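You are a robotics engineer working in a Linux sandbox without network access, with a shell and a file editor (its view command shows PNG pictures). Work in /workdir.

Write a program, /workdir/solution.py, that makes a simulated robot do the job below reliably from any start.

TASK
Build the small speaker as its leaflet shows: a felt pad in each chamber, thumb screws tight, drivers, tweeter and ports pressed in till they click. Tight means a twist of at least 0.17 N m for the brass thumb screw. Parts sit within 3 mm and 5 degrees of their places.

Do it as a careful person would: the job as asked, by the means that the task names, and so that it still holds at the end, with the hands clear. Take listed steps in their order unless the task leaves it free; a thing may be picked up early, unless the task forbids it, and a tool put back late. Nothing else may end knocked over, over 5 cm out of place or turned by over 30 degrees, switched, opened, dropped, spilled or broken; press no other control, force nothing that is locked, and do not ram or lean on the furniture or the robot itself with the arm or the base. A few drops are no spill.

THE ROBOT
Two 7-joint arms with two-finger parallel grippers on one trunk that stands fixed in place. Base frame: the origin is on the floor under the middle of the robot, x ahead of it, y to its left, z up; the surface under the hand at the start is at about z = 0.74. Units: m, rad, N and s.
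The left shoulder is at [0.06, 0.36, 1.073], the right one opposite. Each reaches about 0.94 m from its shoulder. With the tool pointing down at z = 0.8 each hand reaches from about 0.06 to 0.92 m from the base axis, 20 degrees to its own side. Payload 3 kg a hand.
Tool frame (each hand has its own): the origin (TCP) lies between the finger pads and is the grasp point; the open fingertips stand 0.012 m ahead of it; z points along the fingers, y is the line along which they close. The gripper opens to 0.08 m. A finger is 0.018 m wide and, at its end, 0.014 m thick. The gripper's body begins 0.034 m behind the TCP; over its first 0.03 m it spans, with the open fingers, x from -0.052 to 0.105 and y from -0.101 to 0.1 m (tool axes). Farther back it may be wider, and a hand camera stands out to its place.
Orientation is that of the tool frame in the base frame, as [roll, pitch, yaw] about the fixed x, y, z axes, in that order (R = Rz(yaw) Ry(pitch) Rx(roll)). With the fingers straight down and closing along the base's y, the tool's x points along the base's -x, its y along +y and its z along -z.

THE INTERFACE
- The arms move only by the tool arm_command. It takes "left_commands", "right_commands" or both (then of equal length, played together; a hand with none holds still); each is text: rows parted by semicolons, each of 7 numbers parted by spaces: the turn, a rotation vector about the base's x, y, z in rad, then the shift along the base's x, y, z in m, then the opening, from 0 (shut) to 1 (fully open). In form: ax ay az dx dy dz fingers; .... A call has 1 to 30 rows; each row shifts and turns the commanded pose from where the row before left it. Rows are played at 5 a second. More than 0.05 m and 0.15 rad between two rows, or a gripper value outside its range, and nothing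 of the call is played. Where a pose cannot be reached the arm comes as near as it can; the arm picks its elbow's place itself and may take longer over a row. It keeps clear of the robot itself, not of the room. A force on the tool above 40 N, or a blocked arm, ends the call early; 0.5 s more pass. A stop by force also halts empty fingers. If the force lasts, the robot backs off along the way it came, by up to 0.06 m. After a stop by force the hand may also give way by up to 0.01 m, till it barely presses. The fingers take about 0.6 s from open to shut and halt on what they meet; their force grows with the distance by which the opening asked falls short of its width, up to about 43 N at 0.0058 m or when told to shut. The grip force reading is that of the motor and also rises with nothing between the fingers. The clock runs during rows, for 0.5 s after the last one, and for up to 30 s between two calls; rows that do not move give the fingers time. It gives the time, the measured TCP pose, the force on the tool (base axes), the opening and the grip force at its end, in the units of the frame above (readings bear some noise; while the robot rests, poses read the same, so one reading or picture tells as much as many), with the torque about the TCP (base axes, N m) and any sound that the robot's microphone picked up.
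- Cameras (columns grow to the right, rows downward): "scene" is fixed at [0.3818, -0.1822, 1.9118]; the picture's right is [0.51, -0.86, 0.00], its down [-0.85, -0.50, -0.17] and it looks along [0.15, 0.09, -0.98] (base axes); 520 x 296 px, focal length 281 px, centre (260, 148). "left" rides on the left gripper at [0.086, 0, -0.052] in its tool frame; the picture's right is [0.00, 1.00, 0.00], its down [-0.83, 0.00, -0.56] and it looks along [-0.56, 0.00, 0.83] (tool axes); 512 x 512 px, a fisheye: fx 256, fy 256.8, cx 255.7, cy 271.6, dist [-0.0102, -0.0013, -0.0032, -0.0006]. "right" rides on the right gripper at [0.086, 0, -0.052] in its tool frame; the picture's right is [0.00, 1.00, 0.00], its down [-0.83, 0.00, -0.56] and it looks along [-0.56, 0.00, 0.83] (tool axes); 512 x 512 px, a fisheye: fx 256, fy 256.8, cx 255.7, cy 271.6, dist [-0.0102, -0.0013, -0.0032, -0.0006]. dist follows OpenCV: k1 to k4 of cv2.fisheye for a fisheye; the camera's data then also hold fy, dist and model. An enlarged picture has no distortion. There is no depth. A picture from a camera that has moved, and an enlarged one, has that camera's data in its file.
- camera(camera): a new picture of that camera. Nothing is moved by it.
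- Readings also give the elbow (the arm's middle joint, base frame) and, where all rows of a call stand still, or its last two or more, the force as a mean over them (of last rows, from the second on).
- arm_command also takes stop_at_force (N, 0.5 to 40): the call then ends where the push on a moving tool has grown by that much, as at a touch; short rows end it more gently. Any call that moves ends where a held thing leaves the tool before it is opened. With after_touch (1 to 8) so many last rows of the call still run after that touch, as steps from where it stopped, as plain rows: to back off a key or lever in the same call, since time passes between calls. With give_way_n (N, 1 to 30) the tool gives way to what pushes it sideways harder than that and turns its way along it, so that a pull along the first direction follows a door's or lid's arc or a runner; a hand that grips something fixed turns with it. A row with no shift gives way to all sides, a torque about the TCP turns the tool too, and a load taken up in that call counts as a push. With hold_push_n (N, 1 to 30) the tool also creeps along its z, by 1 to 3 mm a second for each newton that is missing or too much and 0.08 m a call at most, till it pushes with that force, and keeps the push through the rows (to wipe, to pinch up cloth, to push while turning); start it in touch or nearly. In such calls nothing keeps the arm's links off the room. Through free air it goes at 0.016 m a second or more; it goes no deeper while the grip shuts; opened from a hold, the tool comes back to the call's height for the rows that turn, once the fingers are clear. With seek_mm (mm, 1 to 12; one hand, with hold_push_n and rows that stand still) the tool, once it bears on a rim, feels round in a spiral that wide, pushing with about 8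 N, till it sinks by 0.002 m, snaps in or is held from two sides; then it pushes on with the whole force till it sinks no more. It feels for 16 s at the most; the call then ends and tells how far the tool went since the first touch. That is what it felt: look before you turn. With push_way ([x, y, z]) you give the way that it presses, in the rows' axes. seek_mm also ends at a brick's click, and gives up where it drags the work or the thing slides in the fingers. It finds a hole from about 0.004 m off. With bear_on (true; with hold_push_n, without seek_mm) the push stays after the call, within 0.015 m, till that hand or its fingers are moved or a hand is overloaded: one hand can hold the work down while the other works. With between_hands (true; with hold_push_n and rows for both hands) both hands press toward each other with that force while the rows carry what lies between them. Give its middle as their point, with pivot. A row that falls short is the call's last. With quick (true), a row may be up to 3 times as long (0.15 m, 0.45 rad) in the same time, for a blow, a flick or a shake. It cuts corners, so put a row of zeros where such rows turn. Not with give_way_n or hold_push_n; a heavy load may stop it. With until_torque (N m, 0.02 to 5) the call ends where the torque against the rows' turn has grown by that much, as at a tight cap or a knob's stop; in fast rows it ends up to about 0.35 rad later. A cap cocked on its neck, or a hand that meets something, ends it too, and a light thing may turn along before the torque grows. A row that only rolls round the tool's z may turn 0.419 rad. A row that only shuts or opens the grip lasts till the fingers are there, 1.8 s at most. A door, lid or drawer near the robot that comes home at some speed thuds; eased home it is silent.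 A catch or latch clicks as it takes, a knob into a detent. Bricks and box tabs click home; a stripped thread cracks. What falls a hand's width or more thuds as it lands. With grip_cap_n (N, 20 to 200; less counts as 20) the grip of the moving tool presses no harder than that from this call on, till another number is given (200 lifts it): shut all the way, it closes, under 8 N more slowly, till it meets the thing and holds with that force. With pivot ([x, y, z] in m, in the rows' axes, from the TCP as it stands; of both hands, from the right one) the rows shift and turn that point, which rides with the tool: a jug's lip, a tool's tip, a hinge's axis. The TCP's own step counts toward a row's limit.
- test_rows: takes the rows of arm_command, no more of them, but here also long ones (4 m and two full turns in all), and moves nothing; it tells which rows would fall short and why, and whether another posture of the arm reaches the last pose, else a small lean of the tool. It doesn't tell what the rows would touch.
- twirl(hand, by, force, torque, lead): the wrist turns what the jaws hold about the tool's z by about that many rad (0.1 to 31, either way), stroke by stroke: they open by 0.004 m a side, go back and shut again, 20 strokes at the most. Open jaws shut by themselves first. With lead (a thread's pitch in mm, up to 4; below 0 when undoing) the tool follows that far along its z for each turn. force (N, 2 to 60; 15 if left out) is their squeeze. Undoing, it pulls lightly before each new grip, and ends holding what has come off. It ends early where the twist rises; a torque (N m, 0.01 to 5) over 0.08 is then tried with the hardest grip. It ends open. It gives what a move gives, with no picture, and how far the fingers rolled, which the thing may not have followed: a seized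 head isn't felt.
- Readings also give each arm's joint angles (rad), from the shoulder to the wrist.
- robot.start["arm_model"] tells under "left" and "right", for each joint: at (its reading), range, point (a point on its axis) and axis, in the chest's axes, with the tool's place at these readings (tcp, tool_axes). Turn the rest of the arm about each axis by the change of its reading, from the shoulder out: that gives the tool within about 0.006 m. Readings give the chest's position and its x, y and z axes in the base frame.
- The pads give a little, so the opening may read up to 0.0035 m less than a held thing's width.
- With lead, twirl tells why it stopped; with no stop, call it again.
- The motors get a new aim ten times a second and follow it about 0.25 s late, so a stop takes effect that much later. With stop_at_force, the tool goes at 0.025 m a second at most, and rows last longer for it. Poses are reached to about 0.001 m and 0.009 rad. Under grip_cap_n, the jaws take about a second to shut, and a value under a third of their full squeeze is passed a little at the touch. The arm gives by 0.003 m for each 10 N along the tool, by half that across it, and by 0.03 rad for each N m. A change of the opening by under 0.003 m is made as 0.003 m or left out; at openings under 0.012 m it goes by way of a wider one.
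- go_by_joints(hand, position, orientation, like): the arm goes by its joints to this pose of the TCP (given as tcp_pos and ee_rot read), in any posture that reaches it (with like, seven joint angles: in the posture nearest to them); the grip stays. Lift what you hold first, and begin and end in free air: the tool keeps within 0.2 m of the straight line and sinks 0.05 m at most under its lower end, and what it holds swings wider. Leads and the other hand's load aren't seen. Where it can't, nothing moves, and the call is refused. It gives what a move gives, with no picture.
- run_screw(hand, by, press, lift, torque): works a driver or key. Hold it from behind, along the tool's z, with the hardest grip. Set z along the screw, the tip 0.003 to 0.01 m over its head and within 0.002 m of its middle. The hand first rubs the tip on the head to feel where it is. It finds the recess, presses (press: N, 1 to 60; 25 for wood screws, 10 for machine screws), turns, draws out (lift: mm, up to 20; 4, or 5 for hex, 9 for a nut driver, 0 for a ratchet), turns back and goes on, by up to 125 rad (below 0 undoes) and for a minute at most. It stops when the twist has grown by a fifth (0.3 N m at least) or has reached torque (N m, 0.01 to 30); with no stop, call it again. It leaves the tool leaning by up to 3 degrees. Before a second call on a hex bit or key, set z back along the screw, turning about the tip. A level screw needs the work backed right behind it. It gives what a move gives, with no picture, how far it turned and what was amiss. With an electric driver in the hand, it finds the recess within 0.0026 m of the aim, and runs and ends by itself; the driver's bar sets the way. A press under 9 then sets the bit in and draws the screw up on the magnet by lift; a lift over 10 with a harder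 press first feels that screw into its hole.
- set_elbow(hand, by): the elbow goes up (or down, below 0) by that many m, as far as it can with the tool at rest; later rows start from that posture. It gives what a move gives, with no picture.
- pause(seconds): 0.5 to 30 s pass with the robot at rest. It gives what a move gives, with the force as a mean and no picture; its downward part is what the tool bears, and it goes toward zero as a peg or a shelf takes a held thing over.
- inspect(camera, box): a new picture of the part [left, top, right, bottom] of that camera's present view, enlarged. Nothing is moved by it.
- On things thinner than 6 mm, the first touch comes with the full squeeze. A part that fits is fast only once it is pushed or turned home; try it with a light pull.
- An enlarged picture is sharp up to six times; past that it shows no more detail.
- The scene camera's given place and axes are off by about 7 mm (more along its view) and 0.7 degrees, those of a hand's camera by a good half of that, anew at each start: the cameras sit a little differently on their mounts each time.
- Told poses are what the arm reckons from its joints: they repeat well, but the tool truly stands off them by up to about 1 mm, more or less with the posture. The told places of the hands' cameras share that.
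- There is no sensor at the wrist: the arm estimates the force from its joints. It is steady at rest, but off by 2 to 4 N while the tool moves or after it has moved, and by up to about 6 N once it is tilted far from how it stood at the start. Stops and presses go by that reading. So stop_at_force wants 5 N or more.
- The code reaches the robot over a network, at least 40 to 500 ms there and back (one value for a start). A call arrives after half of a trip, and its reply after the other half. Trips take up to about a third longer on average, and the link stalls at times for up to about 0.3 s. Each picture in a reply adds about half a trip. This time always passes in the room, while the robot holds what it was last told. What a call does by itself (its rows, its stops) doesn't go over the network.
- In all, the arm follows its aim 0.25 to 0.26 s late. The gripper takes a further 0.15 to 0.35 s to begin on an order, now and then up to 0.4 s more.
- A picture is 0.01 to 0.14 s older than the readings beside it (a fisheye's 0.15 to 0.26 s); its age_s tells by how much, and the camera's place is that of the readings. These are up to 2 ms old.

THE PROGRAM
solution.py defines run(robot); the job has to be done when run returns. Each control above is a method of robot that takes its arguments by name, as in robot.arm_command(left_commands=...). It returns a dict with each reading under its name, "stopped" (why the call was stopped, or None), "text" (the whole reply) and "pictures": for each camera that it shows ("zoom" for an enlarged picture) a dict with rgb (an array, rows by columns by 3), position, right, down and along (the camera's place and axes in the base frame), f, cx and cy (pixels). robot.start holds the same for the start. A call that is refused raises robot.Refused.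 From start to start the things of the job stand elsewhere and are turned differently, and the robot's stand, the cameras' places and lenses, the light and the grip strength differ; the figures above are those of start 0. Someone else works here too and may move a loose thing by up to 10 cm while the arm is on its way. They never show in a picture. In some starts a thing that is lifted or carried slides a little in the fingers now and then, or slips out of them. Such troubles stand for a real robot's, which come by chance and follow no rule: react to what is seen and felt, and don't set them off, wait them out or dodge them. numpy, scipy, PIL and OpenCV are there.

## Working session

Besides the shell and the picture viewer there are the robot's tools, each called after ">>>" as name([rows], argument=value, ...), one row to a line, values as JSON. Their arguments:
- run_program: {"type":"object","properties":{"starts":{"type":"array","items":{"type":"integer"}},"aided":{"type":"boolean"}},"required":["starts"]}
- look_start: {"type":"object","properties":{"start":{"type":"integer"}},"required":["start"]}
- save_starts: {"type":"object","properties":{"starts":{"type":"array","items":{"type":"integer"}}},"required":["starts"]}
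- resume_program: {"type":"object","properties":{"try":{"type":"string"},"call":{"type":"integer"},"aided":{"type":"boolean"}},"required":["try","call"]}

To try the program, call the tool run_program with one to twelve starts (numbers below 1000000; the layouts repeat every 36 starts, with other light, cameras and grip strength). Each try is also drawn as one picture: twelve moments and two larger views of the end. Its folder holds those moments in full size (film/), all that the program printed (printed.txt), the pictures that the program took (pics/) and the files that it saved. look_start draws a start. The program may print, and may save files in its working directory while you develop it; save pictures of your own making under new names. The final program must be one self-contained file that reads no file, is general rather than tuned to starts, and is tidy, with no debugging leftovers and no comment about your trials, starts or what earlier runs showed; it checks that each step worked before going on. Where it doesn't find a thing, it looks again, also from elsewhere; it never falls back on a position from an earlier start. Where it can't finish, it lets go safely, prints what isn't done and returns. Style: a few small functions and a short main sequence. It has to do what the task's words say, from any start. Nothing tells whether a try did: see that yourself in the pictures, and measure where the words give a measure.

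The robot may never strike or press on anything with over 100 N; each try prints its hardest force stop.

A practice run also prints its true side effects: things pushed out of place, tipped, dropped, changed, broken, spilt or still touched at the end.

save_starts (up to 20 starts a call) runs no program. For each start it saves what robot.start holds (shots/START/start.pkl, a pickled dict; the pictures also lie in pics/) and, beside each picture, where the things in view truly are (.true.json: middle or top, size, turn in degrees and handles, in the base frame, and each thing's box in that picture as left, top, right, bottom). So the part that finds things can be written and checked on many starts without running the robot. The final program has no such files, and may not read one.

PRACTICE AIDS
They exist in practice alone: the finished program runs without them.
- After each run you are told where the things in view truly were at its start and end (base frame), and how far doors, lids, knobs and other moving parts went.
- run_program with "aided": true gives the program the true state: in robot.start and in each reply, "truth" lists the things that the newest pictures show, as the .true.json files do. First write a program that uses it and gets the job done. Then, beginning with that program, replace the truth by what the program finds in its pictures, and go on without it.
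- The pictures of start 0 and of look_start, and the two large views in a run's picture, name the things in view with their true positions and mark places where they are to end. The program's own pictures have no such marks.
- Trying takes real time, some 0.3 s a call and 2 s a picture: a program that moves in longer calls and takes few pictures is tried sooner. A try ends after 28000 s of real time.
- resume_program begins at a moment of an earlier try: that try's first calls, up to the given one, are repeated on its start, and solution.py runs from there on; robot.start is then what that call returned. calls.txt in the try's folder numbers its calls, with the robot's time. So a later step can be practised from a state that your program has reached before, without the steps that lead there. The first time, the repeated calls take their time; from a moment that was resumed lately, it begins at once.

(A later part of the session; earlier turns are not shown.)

```bash
cd /workdir && cat src/j_steps.py && cat src/c_fit.py
```

```text
# ---------------------------------------------------------------- fitting a part

def line_up(bench, arm, seat, gap):
    """Brings the load this far over the seat and looks at both. Tells whether it can go down from there."""
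    kind, planned = arm.load, arm.held
    over = lambda: shifted(bench.cabinet @ seat @ inv(planned), UP * (depth(kind, seat) + gap))
    aside = (UP * 0.07 - unit(over()[:3, 0] * [1, 1, 0]) * 0.08) * (kind is BAFFLE)  # so as to see past it
    travel(bench, arm, shifted(over(), aside))
    if not sight(bench, arm, bench.closed):
        return False
    if kind is BAFFLE:
        arm.move(over())
    return arm.check_load() and angle(planned[:3, 2], arm.held[:3, 2]) < 0.12


def lower(bench, arm, target, entry):
    """Feels the load down to the target, from the height at which it enters. Tells whether it got there."""
    kind, seated = arm.load, target @ inv(arm.held)
    rise = max(lift(bench.relief(0.003), at(seated, whole_hand(round(arm.loose, 3)))), 0)
    end = shifted(seated, UP * (rise + (0.004 if kind is FELT else -0.003)))  # the jaws must open above the braces to let felt go
    home = lambda: (arm.T @ arm.held)[2, 3] - target[2, 3] - rise < max(0.005, 0.2 * entry)
    arm.move(shifted(seated, UP * max(entry, rise)))
    arm.feel(end)
    if not home() and kind is not FELT:
        arm.play(STILL * 4, **PUSH_DOWN)
        if not home():
            arm.play(STILL, seek_mm=4, **PUSH_DOWN)
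        if not home():
            arm.feel(shifted(arm.aim, UP * (end[2, 3] - arm.p[2])))
        if home() and isinstance(kind, Round):  # it may only have given way in the fingers
            arm.check_load(ground=RIM)
    return home() and angle((arm.T @ arm.held)[:3, 2], UP) < 0.15


def insert(bench, arm, seats):
    """Sets the load into the handiest of the seats and lets go. After two misses it aims a little off."""
    kind, offs = arm.load, cycle((0, 0, 0.002, -0.002))
    for gap in np.linspace(0.019, 0.037, 7):
        _, _, seat = next(placings(bench, arm, kind, arm.held, arm.loose, seats), (0, 0, None))
        if seat is None:
            raise Mishap(f'no hand gets to a seat for the {kind.name}')
        if line_up(bench, arm, seat, gap):
            target = shifted(bench.cabinet @ seat, next(offs) * unit(arm.T[:3, 0] * [1, 1, 0]))
            if lower(bench, arm, target, depth(kind, seat) + 0.004):
                return arm.release()
    raise Mishap(f'the {kind.name} does not go into its seat')


def hover(bench, kind, seat, jaws, point):
    """Brings a hand over the point of the seated part and checks that the part is there.

    Returns the arm and its pose with the fingertips at that point."""
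    for _ in range(3):
        poses = [tool(at(bench.cabinet @ seat, point) + UP * 0.012, yaw) for yaw in compass(24)]
        costs = lambda arm: [3 * dist(at(T, X * 0.086)[:2], bench.cabinet[:2, 3]) + dist(T, arm.T) for T in poses]
        arm, i, _ = cheapest([(arm, options(bench, arm, poses, [whole_hand(jaws)] * 24, costs(arm), 0.004))
                              for arm in bench.arms], f'the seat of the {kind.name}')
        arm.jaws = 0.07
        travel(bench, arm, shifted(poses[i], UP * 0.05))
        if sight(bench, arm, bench.closed or kind is BAFFLE):
            break
    T = bench.cabinet @ seat
    free = FLAT * [0.01 if kind is BRACE else 1, 1, 1, 1, 1, 1]
    seen, merit = kind.fit([arm.zoom(kind, T).without(*bench.parts())], T, free, about=T, ground=RIM)
    if merit < (0.3 if isinstance(kind, Plate) else 0.6) or dist(seen[:3, 3], T[:3, 3]) > (0.004 if kind in (SCREW, BRACE) else 0.007):
        raise Mishap(f'the {kind.name} is not in its seat')
    arm.jaws = jaws
    goal = frame(at(T, point) + UP * 0.012, poses[i][:3, :3])
    arm.move(shifted(goal, UP * 0.02), shifted(goal, UP * 0.02))
    return arm, goal


def press(bench, kind, seat):
    """Presses on the part's rim with the fingertips till it is home; those that click have to."""
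    jaws = {DRIVER: 0.05, TWEETER: 0.028}.get(kind, 0.0)
    arm, goal = hover(bench, kind, seat, jaws, X * 0.033 * (kind is BAFFLE))
    arm.feel(shifted(goal, -UP * 0.008), force=6)
    if not -0.003 < arm.p[2] - goal[2, 3] < 0.008:
        raise Mishap(f'the {kind.name} is not in its seat')
    for force in (12, 22, 30) if isinstance(kind, Round) else (10,):
        arm.play(STILL * 5, hold_push_n=force)
        if 'snap' in arm.text:
            return
    if abs(arm.p[2] - goal[2, 3]) > 0.003:
        raise Mishap(f'the {kind.name} does not go home')


def tighten(bench, kind, seat):
    """Turns the screw in till the twist on it is well over the 0.17 N m that count as tight."""
    arm, goal = hover(bench, kind, seat, 0.034, -UP * 0.01)
    arm.feel(goal)
    for _ in range(5):
        arm.call('twirl', hand=arm.side, by=31, force=60, torque=0.22, lead=0.8)
        if 'torque asked for' in arm.text:
            return
    raise Mishap(f'the {kind.name} does not tighten')


def check_chamber(bench, kind, seat):
    """Looks that a felt pad lies on the chamber's floor."""
    floor = shifted(bench.cabinet @ seat, -UP * kind.length)
    _, view = look_from(bench, np.r_[floor[:2, 3], 0.98])
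    found = find(kind, bench.masked([view], FLOOR), floor, 0.035)
    if not any(merit > 0.35 and T[2, 2] > 0.9 and abs(at(inv(floor), at(T, kind.middle))[0]) < 0.035 for merit, T in found):
        raise Mishap(f'the {kind.name} is not in its chamber')


# ---------------------------------------------------------------- the job

LEAFLET_STEPS = [  # the part, its seats in the cabinet's frame, and what finishes and checks it there
    (BRACE, [level(x, 0, -0.015, PI / 2) for x in (0.0385, -0.0385)], press),
    (FELT, [level(x, 0, -0.071) for x in (0.085, 0, -0.085)], check_chamber),
    (BAFFLE, [frame()], press),
    (SCREW, [level(x, y, 0.019) for x, y in SCREW_SEATS], tighten),
    (DRIVER, [level(x, 0, 0.01) for x in (0.074, -0.074)], press),
    (TWEETER, [level(0, 0, 0.01)], press),
    (PORT, [level(x, 0, 0.008) for x in (0.1275, -0.1275)], press)]


def free_hands(bench):
    """Lays down what is held and takes the hands up."""
    for arm in sorted(bench.arms, key=lambda arm: arm.load is not None):
        try:
            if arm.load:
                lay_down(bench, arm)
        except Mishap:
            if arm.load:
                arm.feel(shifted(arm.aim, UP * (TABLE - arm.p[2])), force=6)
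                arm.release()
        if arm.p[2] < 1:
            arm.follow([backed(arm.aim, 0.05)])


def install(bench, kind, seats, finish):
    """Fills the seats with parts of this kind; what goes wrong is tried again."""
    seats = list(seats)
    for _ in range(len(seats) + 12):
        for arm in bench.arms:
            arm.let_go_at = None
        empty = [seat for seat in seats if not bench.failures(kind, bench.cabinet @ seat)] or seats
        try:
            insert(bench, fetch(bench, kind, empty), empty)
        except Mishap as why:
            print(f'Trying again, as {why}.')
            free_hands(bench)
        for T in [arm.let_go_at for arm in bench.arms if arm.let_go_at is not None][:1]:
            i = int(np.argmin([dist(at(bench.cabinet, seat[:3, 3])[:2], T[:2, 3]) for seat in seats]))
            if dist(at(bench.cabinet, seats[i][:3, 3])[:2], T[:2, 3]) < 0.05 and finished(bench, kind, seats[i], finish):
                bench.fitted.append((kind, seats.pop(i)))
            else:
                bench.leads[kind].insert(0, T)
        if not seats:
            return
    raise Missing(f'a {kind.name} could not be fitted')


def finished(bench, kind, seat, finish):
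    try:
        finish(bench, kind, seat)
        bench.closed |= kind is BAFFLE
        return True
    except Mishap as why:
        print(f'Trying again, as {why}.')
        free_hands(bench)
        return False


def retry(step, *arguments):
    for _ in range(3):
        try:
            return step(*arguments)
        except Mishap as why:
            failure = why
    raise Missing(failure)


def run(robot):
    bench = Bench([Arm(robot, 'left'), Arm(robot, 'right')])
    try:
        retry(learn_bench, bench)
        for kind, seats, finish in LEAFLET_STEPS:
            install(bench, kind, seats, finish)
        print('The speaker is built.')
    except (Missing, Mishap) as why:
        left = [f'{len(seats) - sum(k is kind for k, _ in bench.fitted)} x {kind.name}' for kind, seats, _ in LEAFLET_STEPS]
        print(f'Not finished, as {why}. Still to fit: {", ".join(item for item in left if item[0] != "0")}.')
        free_hands(bench)
    for arm in bench.arms:
        with suppress(Mishap):
            park(bench, arm)
# ---------------------------------------------------------------- flat things, by their edges
# An edge model has one row for each point: its place, the way the edge runs, the way to its bright
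# side (zero if either side may be), and the normal of a face that must be in sight for it to show.

RED = np.eye(12)[8]  # added to a row, it asks for a red surface there instead of an edge


def line(a, b, bright=(0, 0, 0), face=UP, step=0.004):
    run = np.subtract(b, a)
    n = max(2, int(np.linalg.norm(run) / step))
    return np.c_[a + np.outer((np.arange(n) + 0.5) / n, run), np.tile(np.r_[unit(run), bright, face], (n, 1))]


def ring(x, y, z, radius, bright=1, n=None):
    """bright is 1 for a bright outside and -1 for a bright inside."""
    out = circle(0, 1, n or 12 + 4 * int(radius / 0.004))
    return np.c_[out * radius + [x, y, z], np.cross(UP, out), bright * out, np.tile(UP, (len(out), 1))]


def oblong(hx, hy, z, bright, cut=0.003, wall=0, step=0.004):
    """wall is -1 for the edge of a wall that faces inward."""
    sides = []
    for out, h, half in ((X, hx, Y * (hy - cut)), (Y, hy, X * (hx - cut))):
        for way in (out, -out):
            middle = way * h + UP * z
            sides.append(line(middle - half, middle + half, way * bright, way * wall if wall else UP, step))
    return np.vstack(sides)


def turned(edges, T):
    return np.c_[at(T, edges[:, :3]), (edges[:, 3:].reshape(-1, 3) @ T[:3, :3].T).reshape(-1, 9)]


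def edge_hits(view, edges, reach, shade):
    """Looks for each edge within reach: which are in sight, which are found, where, their normals, and how many face the view."""
    points, run, bright, face = np.split(edges, 4, axis=1)
    uv, normal = view.project(points), view.normals(edges)
    across = np.cross(run, unit(view.eye - points))
    across = np.where(bright.any(1)[:, None], bright, unit(across))
    scale = (normal * (view.project(points + 1e-3 * across) - uv)).sum(1) * 1e3
    normal *= np.sign(scale)[:, None]
    steps = np.linspace(-1, 1, 25)
    s = steps * np.maximum(reach * np.abs(scale), 1.5)[:, None]
    P, d = uv[:, None] + s[..., None] * normal[:, None], 0.7 * normal[:, None]
    rise = lookup(view.shade[shade], P + d) - lookup(view.shade[shade], P - d)
    rise = np.where(bright.any(1)[:, None], rise, np.abs(rise))
    i, k = np.arange(len(uv)), np.argmax(rise * (1 - 0.3 * steps ** 2), 1)
    weight = np.clip(rise - 0.7 * rise[i, k, None], 0, None) * (np.abs(s - s[i, k, None]) < 2)
    offset = (weight * s).sum(1) / np.maximum(weight.sum(1), 1e-9)
    facing = (face * unit(view.eye - points)).sum(1) > 0.12
    seen = facing & (lookup(view.clear, uv[None])[0] > 0.99)
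    return seen, seen & (rise[i, k] > 5) & (k > 0) & (k < 24), uv + offset[:, None] * normal, normal, facing.sum()


def fit_edges(views, edges, place, spread, reach, shade='light', shown=0.6):
    """Fits the numbers x of the pose place(x), each likely within its spread of 0.

    Returns x and the share of the edges in sight that were found where the fit puts them.
    At least the share shown of the edges counts as in sight."""
    x, spread = np.zeros(len(spread)), np.array(spread)
    if not views:
        return x, 0
    for reach in np.geomspace(reach, 0.0015, 4):
        placed = turned(edges, place(x))
        hits = [edge_hits(v, placed, reach, shade) for v in views]

        def misses(x):
            points = at(place(x), edges[:, :3])
            return np.concatenate([((v.project(points[ok]) - uv[ok]) * n[ok]).sum(1) for v, (_, ok, uv, n, _) in zip(views, hits)])

        soft = max(0.4, reach * 300)
        x = least_squares(lambda x: np.r_[soft * np.arctan(misses(x) / soft), 0.3 * x / spread], x, x_scale=spread, max_nfev=12).x
    return x, (np.abs(misses(x)) < 1).sum() / max(sum(hit[0].sum() for hit in hits), shown * hits[0][4], 20)


def sweep(views, edges, plane, half, yaws, shade, step=0.002):
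    """The poses on a level plane where the edges match the views best."""
    r = int(np.hypot(*edges[:, :2].T).max() / step) + 1
    points = grid(plane, np.add(half, r * step), step)
    evidence, total = np.zeros(points.shape), 1e-6
    for view in views:
        image, (signs, clear) = view.sample(view.shade[shade], points), view.signs(points)
        slope = np.dstack([cv2.Sobel(image, -1, 1, 0), cv2.Sobel(image, -1, 0, 1)])
        weight = (cv2.erode(clear, np.ones((3, 3))) * view.worth(points))[..., None]
        evidence += weight * np.dstack([slope / (np.linalg.norm(slope, axis=2)[..., None] + 60), signs['red'] + 1])
        total = total + weight
    evidence, points = cv2.GaussianBlur((evidence / total).astype(np.float32), (0, 0), 1), points[r:-r, r:-r]
    best, best_yaw = np.zeros(points.shape[:2], np.float32), 0
    for yaw in yaws:
        placed, stencil = turned(edges, level(0, 0, 0, yaw)), np.zeros((2 * r + 1, 2 * r + 1, 3), np.float32)
        np.add.at(stencil, tuple((placed[:, 1::-1] / step + r).round().astype(int).T), placed[:, 6:9])
        score = cv2.matchTemplate(evidence, stencil, cv2.TM_CCORR)
        best, best_yaw = np.maximum(score, best), np.where(score > best, yaw, best_yaw)
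    return [frame(points[i], plane[:3, :3] @ rot(UP * best_yaw[i])) for i in peaks(best, 5, 5)]


# ---------------------------------------------------------------- round things, by their outlines

def looks(stuff, points, eye, up):
    """How a piece looks from the eye. Polished metal is grey where it mirrors the ceiling, and anything elsewhere."""
    yield stuff, points
    if stuff == 'mirror':
        ray = unit(points - eye)
        normal = unit(points * [1, 1, 0]) if np.ptp(points[:, 2]) else -np.sign(ray * UP)
        slant = (ray * normal).sum(1, keepdims=True)
        if (lit := (slant[:, 0] < 0) & ((ray - 2 * slant * normal) @ up > 0.2)).any():
            yield 'grey', points[lit]


class Patch:
    """What one view shows round a point, as a small picture without distortion. The ground hides what is below it."""
    HALF = 80

    def __init__(self, view, point, half, ground=0):
        T, self.ground = along(point, point - view.eye), [-9, -9, ground]
        self.signs, _ = view.signs(grid(T, half, half / self.HALF))
        self.eye, self.axes, self.focal = view.eye, T[:3, :3], dist(point, view.eye) * self.HALF / half

    def paint(self, pieces, T):
        """A mask for each stuff of the pieces, which are listed from tail to head."""
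        eye = at(inv(T), self.eye)
        labels, stuffs = np.zeros((2 * self.HALF + 1,) * 2, np.uint8), [None]
        for piece in sorted(pieces, key=lambda piece: -abs(piece[1][:, 2].mean() - eye[2])):
            for stuff, points in looks(*piece, eye, T[2, :3]):
                c = (np.maximum(at(T, points), self.ground) - self.eye) @ self.axes
                hull = cv2.convexHull((16 * (c[:, :2] / c[:, 2:] * self.focal + self.HALF)).astype(np.int32))
                stuffs += [stuff] * (stuff not in stuffs)
                cv2.fillConvexPoly(labels, hull, stuffs.index(stuff), shift=4)
        return {stuff: labels == k for k, stuff in enumerate(stuffs) if stuff in self.signs}, labels

    def score(self, pieces, T):
        return sum(self.signs[stuff][mask].sum() for stuff, mask in self.paint(pieces, T)[0].items())

    def tally(self, pieces, T):
        """Pixels that agree with the pose less those that do not (in a band round it, too), those in sight, and all."""
        masks, labels = self.paint(pieces, T)
        band = (cv2.dilate(labels, np.ones((15, 15))) > 0) & (labels == 0)
        signs = np.concatenate([self.signs[stuff][mask] for stuff, mask in masks.items()])
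        spill = np.max([self.signs[stuff][band] for stuff in masks], 0).clip(0)
        return signs.sum() - spill.sum(), np.count_nonzero(signs), len(signs)


class Contours:
    """The edges in a view, blurred by so many pixels; those fainter than given count little."""

    def __init__(self, view, blur, faint):
        tint, self.view, self.faint = cv2.GaussianBlur(view.tint[..., ::2].copy(), (0, 0), blur), view, faint
        self.slopes = np.dstack([cv2.Sobel(tint, -1, 1, 0), cv2.Sobel(tint, -1, 0, 1)]) * view.clear[..., None]

    def match(self, edges, shifts):
        """For each shift of an edge model: how many of its points lie along an edge, and how many are in sight."""
        uv, normal = self.view.project(edges[:, :3] + shifts[:, None]), self.view.normals(edges)
        slope = lookup(self.slopes, uv)
        across, whole = ((slope[..., :2] * normal[:, :1] + slope[..., 2:] * normal[:, 1:]) ** 2).sum(-1), (slope ** 2).sum(-1)
        return ((2 * across - whole) / (whole + self.faint)).sum(1), lookup(self.view.clear, uv).sum(1)


def trace(views, outline, T):
    """The pose level with T whose outline best follows the edges in the views, and how well it does."""
    shifts = grid(frame(), 0.003, 0.0006).reshape(-1, 3)
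    matches = [Contours(view, 0.7, 0.15).match(outline(T, view.eye), shifts) for view in views]
    hits, seen = np.sum(matches + [np.zeros((2, len(shifts)))], 0)
    merits = hits / (seen + 35) - 10 * np.linalg.norm(shifts, axis=1)
    return shifted(T, shifts[merits.argmax()]), merits.max()


def slide(view, outline, T, about):
    """Tries all the ways in which a part at T can have slid between the jaws of the tool at about.

    Returns the pose whose outline best follows the edges in the view, and how well it does."""
    contours, full = Contours(view, 2.5, 0.022), len(outline(T, view.eye))

    def merits(shifts, turn):
        hits, seen = contours.match(outline(nudged(T, np.r_[0, 0, 0, 0, turn, 0], about), view.eye), shifts @ about[:3, :3].T)
        return 1.6 * hits / (seen + 0.3 * full) - 4.9 * np.linalg.norm(shifts[:, ::2], axis=1) - 0.125 * abs(turn)

    shift, turn = -Y * (inv(about) @ T)[1, 3], 0
    for far, aside, wide, n, m in ((0.012, 0.0024, 0.73, 25, 29), (0.0015, 0.0008, 0.05, 10, 7)):
        steps, turns = np.linspace(-far, far, n), turn + np.linspace(-wide, wide, m)
        shifts = shift + np.array(list(product(steps, np.linspace(-aside, aside, 5), steps)))
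        table = np.array([merits(shifts, turn) for turn in turns])
        i, j = np.unravel_index(table.argmax(), table.shape)
        turn, shift = turns[i], shifts[j]
    return nudged(T, np.r_[shift, 0, turn, 0], about), table.max()


def climb(score, steps):
    """Pattern search for the numbers with the best score; the steps are halved after each round."""
    x = np.zeros(len(steps))
    best = score(x)
    for size in 0.5 ** np.arange(4):
        moves = [sign * size * step for step in np.diag(steps) if step.any() for sign in (1, -1)]
        for _ in range(12):
            start = x
            for move in moves:
                if (tried := score(x + move)) > best:
                    x, best = x + move, tried
            if x is start:
                break
    return x
```

```bash
cd /workdir && cat src/d_kinds.py && cat t96.py t97.py
```

```text
# ---------------------------------------------------------------- kinds of things
# A thing's frame lies in its top, with z up as it sits in the speaker.

# How freely a fit may shift and turn a thing that lies flat, that lies anyhow, and that is in the fingers.
FLAT, FREE, HELD = np.array([[1, 1, 0.02, 0.02, 0.02, 1], [1, 1, 1, 1, 1, 1], [1, 0.3, 1, 0.1, 1, 0.01]])

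# G is the tool's pose in the part's frame and jaws the opening before the grip.
# With a final grip the part can be put in its seat.
Grip = namedtuple('Grip', 'G width jaws final cost')


def pinches(T, width, depth, yaws, leans, final=False, play=0.02):
    """Grips on the origin of T, which lies this deep ahead of the TCP."""
    return [Grip(T @ backed(tool(0, yaw, np.radians(lean)), depth), width, min(width + play, 0.08),
                 final and lean > -25, final * abs(lean) / 115) for lean in leans for yaw in yaws]


class Round:
    """A turned part. Its profile lists (stuff, z, radius, z, radius) for each piece; at tilts it can rest."""

    def __init__(self, name, profile, tilts, head, stem=None, good=0.9):
        self.name, self.profile, self.tilts, self.good, self.turns = name, profile, np.radians(tilts), good, compass(24)
        self.pieces = [(stuff, np.r_[circle(a, ra), circle(b, rb)]) for stuff, a, ra, b, rb in profile]
        self.points = np.vstack([hoop for _, ends in self.pieces for hoop in np.linspace(*np.split(ends, 2), 6)])
        self.length = -self.points[:, 2].min()
        self.holds = [head, stem, (0.005 - self.length, stem[1])] if stem else [head]  # (z, width) of the places to grip it
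        self.middle = -UP * self.length / 2
        self.size = np.linalg.norm(self.points - self.middle, axis=1).max()
        self.grips = pinches(frame(UP * head[0]), head[1], 0.006, self.turns, range(-50, 41, 10), True)
        if stem:
            self.grips += pinches(frame(UP * stem[0]), stem[1], 0.004, self.turns, range(150, 301, 15))

    def bodies(self, T):
        return [at(T, self.points)]

    def fit(self, views, T, free, about=None, ground=0):
        """The best pose near T, and how well it agrees with the views."""
        middle = at(T, self.middle)
        about = frame(middle) if about is None else about
        patches = [Patch(v, middle, self.size * 1.2 + 0.008, ground) for v in views]
        steps = free * (free > 0.25) * np.repeat([0.003, 0.003 / self.size], 3)
        moved = nudged(T, climb(lambda x: sum(p.score(self.pieces, nudged(T, x, about)) for p in patches), steps), about)
        agree, seen, area = np.array([(0, 0, 2)] + [p.tally(self.pieces, moved) for p in patches]).T
        return frame(moved[:3, 3], rot(swing(T[:3, 2], moved[:3, 2])) @ T[:3, :3]), agree.sum() / max(seen.sum(), 0.6 * area.max())

    def outline(self, T, eye):
        """The rims and flanks of the part at T that can be seen from the eye, as an edge model."""
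        eye, rims = at(inv(T), eye), np.array([piece[1:] for piece in self.profile]).reshape(-1, 2)
        edges = [ring(0, 0, z, r, 0, n=36) for z, r in rims]
        for _, a, ra, b, rb in self.profile:
            if a - b > 0.003 and abs(graze := (rb + (ra - rb) / (a - b) * (eye[2] - b)) / np.hypot(*eye[:2])) < 1:
                for out in (rot(UP * (heading(eye) + side * np.arccos(graze))) @ X for side in (1, -1)):
                    edges.append(line(out * ra + UP * a, out * rb + UP * b, step=0.002))
        edges = np.vstack(edges)
        x, y, z = np.linspace(edges[:, :3], edges[:, :3] + 0.07 * unit(eye - edges[:, :3]), 71)[1:].T
        return turned(edges[(np.hypot(x, y) > np.interp(z, *rims[::-1].T, 0, 0) - 0.0002).all(1)], T)

    def in_hand(self, view, T, about, ground):
        """Like fit, for a part that may have slid in the jaws of the tool at about."""
        return slide(view, lambda *where: (edges := self.outline(*where))[edges[:, 2] > ground], T, about)

    def guesses(self, views, plane, half):
        """Likely poses on a level plane, or sunk into a hole in it."""
        points = grid(shifted(plane, UP * self.length * 0.4), half, 0.003)
        likeness, total = 0, 1e-6
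        for view in views:
            signs, clear = view.signs(points, blur=15)
            like = np.max([signs.get(stuff, -clear) for stuff, _ in self.pieces], 0).clip(0)
            likeness, total = likeness + like * view.worth(points) ** 2, total + clear * view.worth(points) ** 2
        near, far = (cv2.GaussianBlur(likeness / total, (0, 0), k * self.size / 0.003) for k in (0.4, 1.2))
        for i in peaks(near - far - 0.04, 16, 5):
            spot = np.r_[points[i][:2], plane[2, 3]]
            for tilt in self.tilts:
                for yaw in compass(8 if np.sin(tilt) > 0.2 else 1):
                    T = level(0, 0, 0, yaw) @ frame(turn=Y * tilt) @ frame(-self.middle)
                    yield shifted(T, spot - UP * at(T, self.points)[:, 2].min())
            if spot[2] > TABLE + 0.02:
                yield from (frame(spot + UP * proud) for proud in (0.014, 0.01))


class Plate:
    """A thing with straight edges, in a box from low to high. Its faces list the ways that it may lie:
    the turn from upright, the height of its top face over the ground, and that face's edges."""

    def __init__(self, name, low, high, edges, faces=None, grips=(), good=0.55, shade='light', shown=0.6):
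        self.name, self.edges, self.grips, self.good, self.shade, self.shown = name, edges, list(grips), good, shade, shown
        self.low, self.high, self.points, self.turns, self.tilts = low, high, block(low, high), compass(2), [0]
        self.holds = []
        self.middle, self.size, self.length = np.add(low, high) / 2, dist(low, high) / 2, -low[2]
        self.faces = faces or [(frame(), self.length, edges)]

    def bodies(self, T):
        return tiles(T, self.low, self.high)

    def fit(self, views, T, free, about=None, ground=0):
        about = frame(at(T, self.middle)) if about is None else about
        spread = free * np.repeat([0.008, 0.008 / self.size], 3)
        x, share = fit_edges(views, self.edges, lambda x: nudged(T, x, about), spread, 0.005, self.shade, self.shown)
        return nudged(T, x, about), share

    def fit_near(self, views, T, free=FLAT):
        """Like fit, but also from beside T, since one edge is easily taken for the next. A far fit counts for less."""
        fits, steps = [], np.linspace(-0.014, 0.014, 5)
        for shift in sorted(product(steps, steps, [0]), key=np.linalg.norm):
            seen, merit = self.fit(views, T @ frame(shift), free)
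            fits.append((seen, merit - 5 * max(dist(seen[:2, 3], T[:2, 3]) - 0.003, 0)))
            if fits[-1][1] > 0.9:
                break
        return max(fits, key=lambda fit: fit[1])

    def in_hand(self, view, T, about, ground):
        moves = [0 * HELD] + [way * size * np.eye(6)[k] for k, size in ((0, 0.006), (2, 0.006), (4, 0.2)) for way in (1, -1)]
        fits = [self.fit([view], nudged(T, move, about), HELD, about) for move in moves]
        return max(((seen, merit - 8 * max(dist(seen[:3, 3], T[:3, 3]) - 0.006, 0) - 0.3 * angle(seen[:3, 2], T[:3, 2]))
                    for seen, merit in fits), key=lambda fit: fit[1])

    def guesses(self, views, plane, half):
        for lying, height, edges in self.faces:
            yaws = np.arange(0, PI, 0.003 / self.size)
            for T in sweep(views, edges, shifted(plane, UP * height), half, yaws, self.shade):
                yield T @ lying


def brace_edges():
    corners = np.array([[0.0455, 0.038], [0.0515, 0.032]])
    half = np.r_[corners, corners[::-1] * [1, -1]]
    outline = np.insert(np.r_[half, -half], 1, 0, axis=1) - UP * 0.038
    edges = [turned(ring(0, 0, 0.0045, 0.02, 0), frame(-UP * 0.038, X * side * PI / 2)) for side in (1, -1)]
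    for a, b in zip(outline, np.roll(outline, -1, 0)):
        out = unit(np.cross(b - a, Y))
        edges += [line(a + side * 0.0045, b + side * 0.0045, face=unit(0.5 * side + out), step=0.006) for side in (Y, -Y)]
        edges += [line(end - Y * 0.003, end + Y * 0.003, face=out, step=0.0014) for end in (a, b)]
    return np.vstack(edges)


def brace_grips():
    """Across its top edge, or from either face through the window."""
    grips = pinches(frame(-UP * 0.006), 0.009, 0, compass(2), range(-20, 31, 10), True)
    for x, side in product((0.036, -0.036), (1, -1)):
        grips += pinches(frame((x, 0, -0.038), X * side * PI / 2), 0.0315, 0.009, (PI / 2, -PI / 2), (0, 15), play=0.014)
    return grips


SCREW_SEATS = [(x * 0.131, y * 0.041) for x, y in ((1, 1), (1, -1), (-1, -1), (-1, 1))]
HOLES = [(0, 0.0215), (0.074, 0.029), (-0.074, 0.029), (0.1275, 0.016), (-0.1275, 0.016)]  # place, gasket radius

CABINET = Plate('cabinet', (-0.16, -0.07, -0.1), (0.16, 0.07, 0), np.vstack(
    [ring(x, y, -0.012, 0.0028) for x, y in SCREW_SEATS]
    + [oblong(0.1426, 0.0527, -0.012, 1, cut=0.026), oblong(0.1531, 0.0632, 0, 1, wall=-1),
       oblong(0.1531, 0.0632, -0.012, -1, wall=-1)]), good=0.7, shown=0.4,
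    faces=[(frame(), 0.1, np.vstack([oblong(0.15, 0.06, 0, 0) + RED, oblong(0.145, 0.055, 0, 0) + RED, oblong(0.162, 0.072, 0, 0) - RED]
                                    + [ring(x, y, 0, 0.005, 0) - RED / 2 for x, y in SCREW_SEATS]))])
BAFFLE = Plate('baffle', (-0.152, -0.062, -0.012), (0.152, 0.062, 0), np.vstack(
    [ring(x, y, 0, 0.003) for x, y in SCREW_SEATS] + [ring(x, 0, 0, r) for x, r in HOLES]
    + [oblong(0.152, 0.062, 0, -1, step=0.007)]), shown=0.3, grips=[
    grip for x in (0.0329, -0.0329)
    for grip in pinches(frame((x, 0, -0.005)), 0.034, 0.006, (PI / 2, -PI / 2), range(-20, 31, 5), True, 0.012)])
BRACE = Plate('brace', (-0.0515, -0.0045, -0.076), (0.0515, 0.0045, 0), brace_edges(), grips=brace_grips(), faces=[
    (frame(), 0.085, oblong(0.0455, 0.0045, 0, -1, cut=0)),
    (frame((0, -0.038, -0.0045), X * PI / 2), 0.009, np.r_[oblong(0.0515, 0.038, 0, -1), ring(0, 0, 0, 0.02)])])
HOLDER = Plate('holder', (-0.085, -0.0425, -0.025), (0.085, 0.0425, 0), oblong(0.085, 0.0425, 0, -1), good=0.75)
LEAFLET = Plate('leaflet', (-0.21, 0, 0), (0.21, 0.002, 0.002), np.vstack(
    [line(-X * 0.21, X * 0.21, Y, step=0.008)] + [line(s * 0.21, s * 0.21 + [0, -0.05, 0.1], s) for s in (X, -X)]), shade='warmth')

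FELT = Round('felt pad', [('grey', 0, 0.027, 0, 0.027), ('black', 0, 0.027, -0.02, 0.027)],
             (0, 90), head=(-0.01, 0.054))
SCREW = Round('thumb screw', [('brass', 0, 0.0105, -0.011, 0.0105), ('brass', -0.011, 0.0065, -0.0148, 0.0065),
                              ('brass', -0.0148, 0.0024, -0.031, 0.0024)],
              (90, 69, 180), head=(-0.005, 0.022), stem=(-0.0265, 0.005), good=0.68)
DRIVER = Round('driver', [('brass', 0.001, 0.019, 0.001, 0.019), ('black', 0, 0.03, -0.01, 0.03),
                          ('black', -0.01, 0.025, -0.029, 0.02), ('black', -0.029, 0.022, -0.043, 0.022)],
               (0, 76, 180), head=(-0.005, 0.06), stem=(-0.036, 0.044))
TWEETER = Round('tweeter', [('black', 0.0005, 0.0117, 0.0005, 0.0117), ('mirror', 0, 0.0215, 0, 0.0215),
                            ('mirror', -0.001, 0.023, -0.009, 0.023), ('mirror', -0.009, 0.0225, -0.009, 0.0225),
                            ('mirror', -0.009, 0.016, -0.0265, 0.016), ('mirror', -0.0265, 0.0155, -0.0265, 0.0155)],
                (0, 67, 180), head=(-0.005, 0.046), stem=(-0.024, 0.033), good=1.0)
PORT = Round('port', [('black', 0, 0.0152, -0.0006, 0.0165), ('black', -0.0006, 0.0165, -0.0092, 0.0165),
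                      ('black', -0.0092, 0.0121, -0.0515, 0.011), ('black', -0.0515, 0.0095, -0.0515, 0.0095)],
             (83, 0, 180), head=(-0.004, 0.034), stem=(-0.033, 0.024))


def distinct(kind, found):
    """Of (merit, pose) pairs that lie at one place only the best; best first."""
    kept = []
    for merit, T in sorted(found, key=lambda pair: -pair[0]):
        if all(dist(at(T, kind.middle), at(other, kind.middle)) > max(0.02, kind.size / 2) for _, other in kept):
            kept.append((merit, T))
    return kept


def find(kind, views, plane, half, handicap=lambda T: 0):
    """All that looks like this kind on a level plane, as (merit, pose), best first."""
    fits = [kind.fit(best_views(views, at(T, kind.middle)), T, FLAT, ground=plane[2, 3]) for T in kind.guesses(views, plane, half)]
    return distinct(kind, [(merit - handicap(T), T) for T, merit in fits])


from lib import *
out=[];meta=[]
def pose(pl): 
    e=eval(re.search(r'rot(\[[^]]*\])',pl)[1]); p=eval(re.search(r' p(\[[^]]*\])',pl)[1]); return frame(p,Rotation.from_euler('xyz',e).as_matrix())
for d in sorted(glob.glob('runs/02[2-8]_start*')):
    if not os.path.exists(d+'/truths.pkl') or not os.path.exists(d+'/log.txt'): continue
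    TT=pickle.load(open(d+'/truths.pkl','rb')); log=open(d+'/log.txt').read().split('\n')
    kind=None; n=0; rel=None; inh=None
    for i,l in enumerate(log):
        if m:=re.match(r'> fetch ===== ([a-z ]+) \(',l): kind=m[1]; inh=None
        if m:=re.match(r'  #(\d+)',l): n=int(m[1])
        if kind!='felt pad': continue
        if 'rot[' in l: cur=pose(l)
        if m:=re.match(r'< grasp \S+ held \[(.*?)\] z \[(.*?)\]',l): held=np.array(m[1].split(),float)-0.01*np.array(m[2].split(),float)
        if (m:=re.match(r'< sight \S+ True .*\[err \[(.*?)\]',l)) and TT.get(n):
            fs=[t for t in TT[n] if t['name']=='felt pad']
            if fs:
                f=min(fs,key=lambda t:dist(t['centre'],cur[:3,3])); inh=at(inv(cur),f['centre']); tl=f['tilt']; cerr=np.array(m[1].split(),float); sn=n
        if l.startswith('< lower'): rel=cur
        if l.startswith('< finished') and 'True' in l and TT.get(n) and inh is not None and np.linalg.norm(inh)<0.03:
            cab=[t for t in TT[n] if 'cabinet' in t['name'] and 'speaker' in t['name']]
            if not cab or rel is None: continue
            C=level(*cab[0]['centre'],np.radians(cab[0]['yaw']))
            fs=[t for t in TT[n] if t['name']=='felt pad']; f=min(fs,key=lambda t:dist(t['centre'][:2],rel[:2,3]))
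            q=at(inv(C),f['centre']); nom=min((-.085,0,.085),key=lambda x:abs(x-q[0])); e=np.array([q[0]-nom,q[1],0]); ew=C[:3,:3]@e
            ax=unit(rel[:3,0]*[1,1,0]); ay=np.cross(UP,ax); t=np.array(f['centre'])-at(rel,inh)
            out.append((np.linalg.norm(e)*1000,ew@ax*1000,ew@ay*1000,t@ax*1000,t@ay*1000,*(inh-held)*1000,cerr@ax,cerr@ay,np.degrees(angle(rel[:3,2],-UP)),tl)); meta.append((d[5:],sn))
o=np.array(out); print(len(o),'err ex ey | drop x y | inhand-held xyz | cab err x y | lean tilt')
for k in np.argsort(-o[:,0])[:24]: print(o[k].round(1),meta[k])
print('median',np.median(o,0).round(2)); print('std',o.std(0).round(2))
pickle.dump((o,meta),open('felt.pkl','wb'))
from lib import *
o,meta=pickle.load(open('felt.pkl','rb'))
ims=[]
ks=np.argsort(o[:,5]); ks=[ks[i] for i in (0,1,3,6,20,35,50,60,66,68,69,70)]
for k in ks:
    d,n=meta[k]; R=Run(int(d[:3]),int(d[9:])); R.at(n); v=R.view(n)
    im=draw(v,at(v.tool,[(0,0,0)]),2)[360:860,260:760].copy()
    cv2.putText(im,f'{o[k,5]:.0f} {o[k,7]:.0f} lean{o[k,10]:.0f}',(5,25),0,0.8,(255,0,0),2); ims.append(cv2.resize(im,(375,375)))
tile(ims,4)
```

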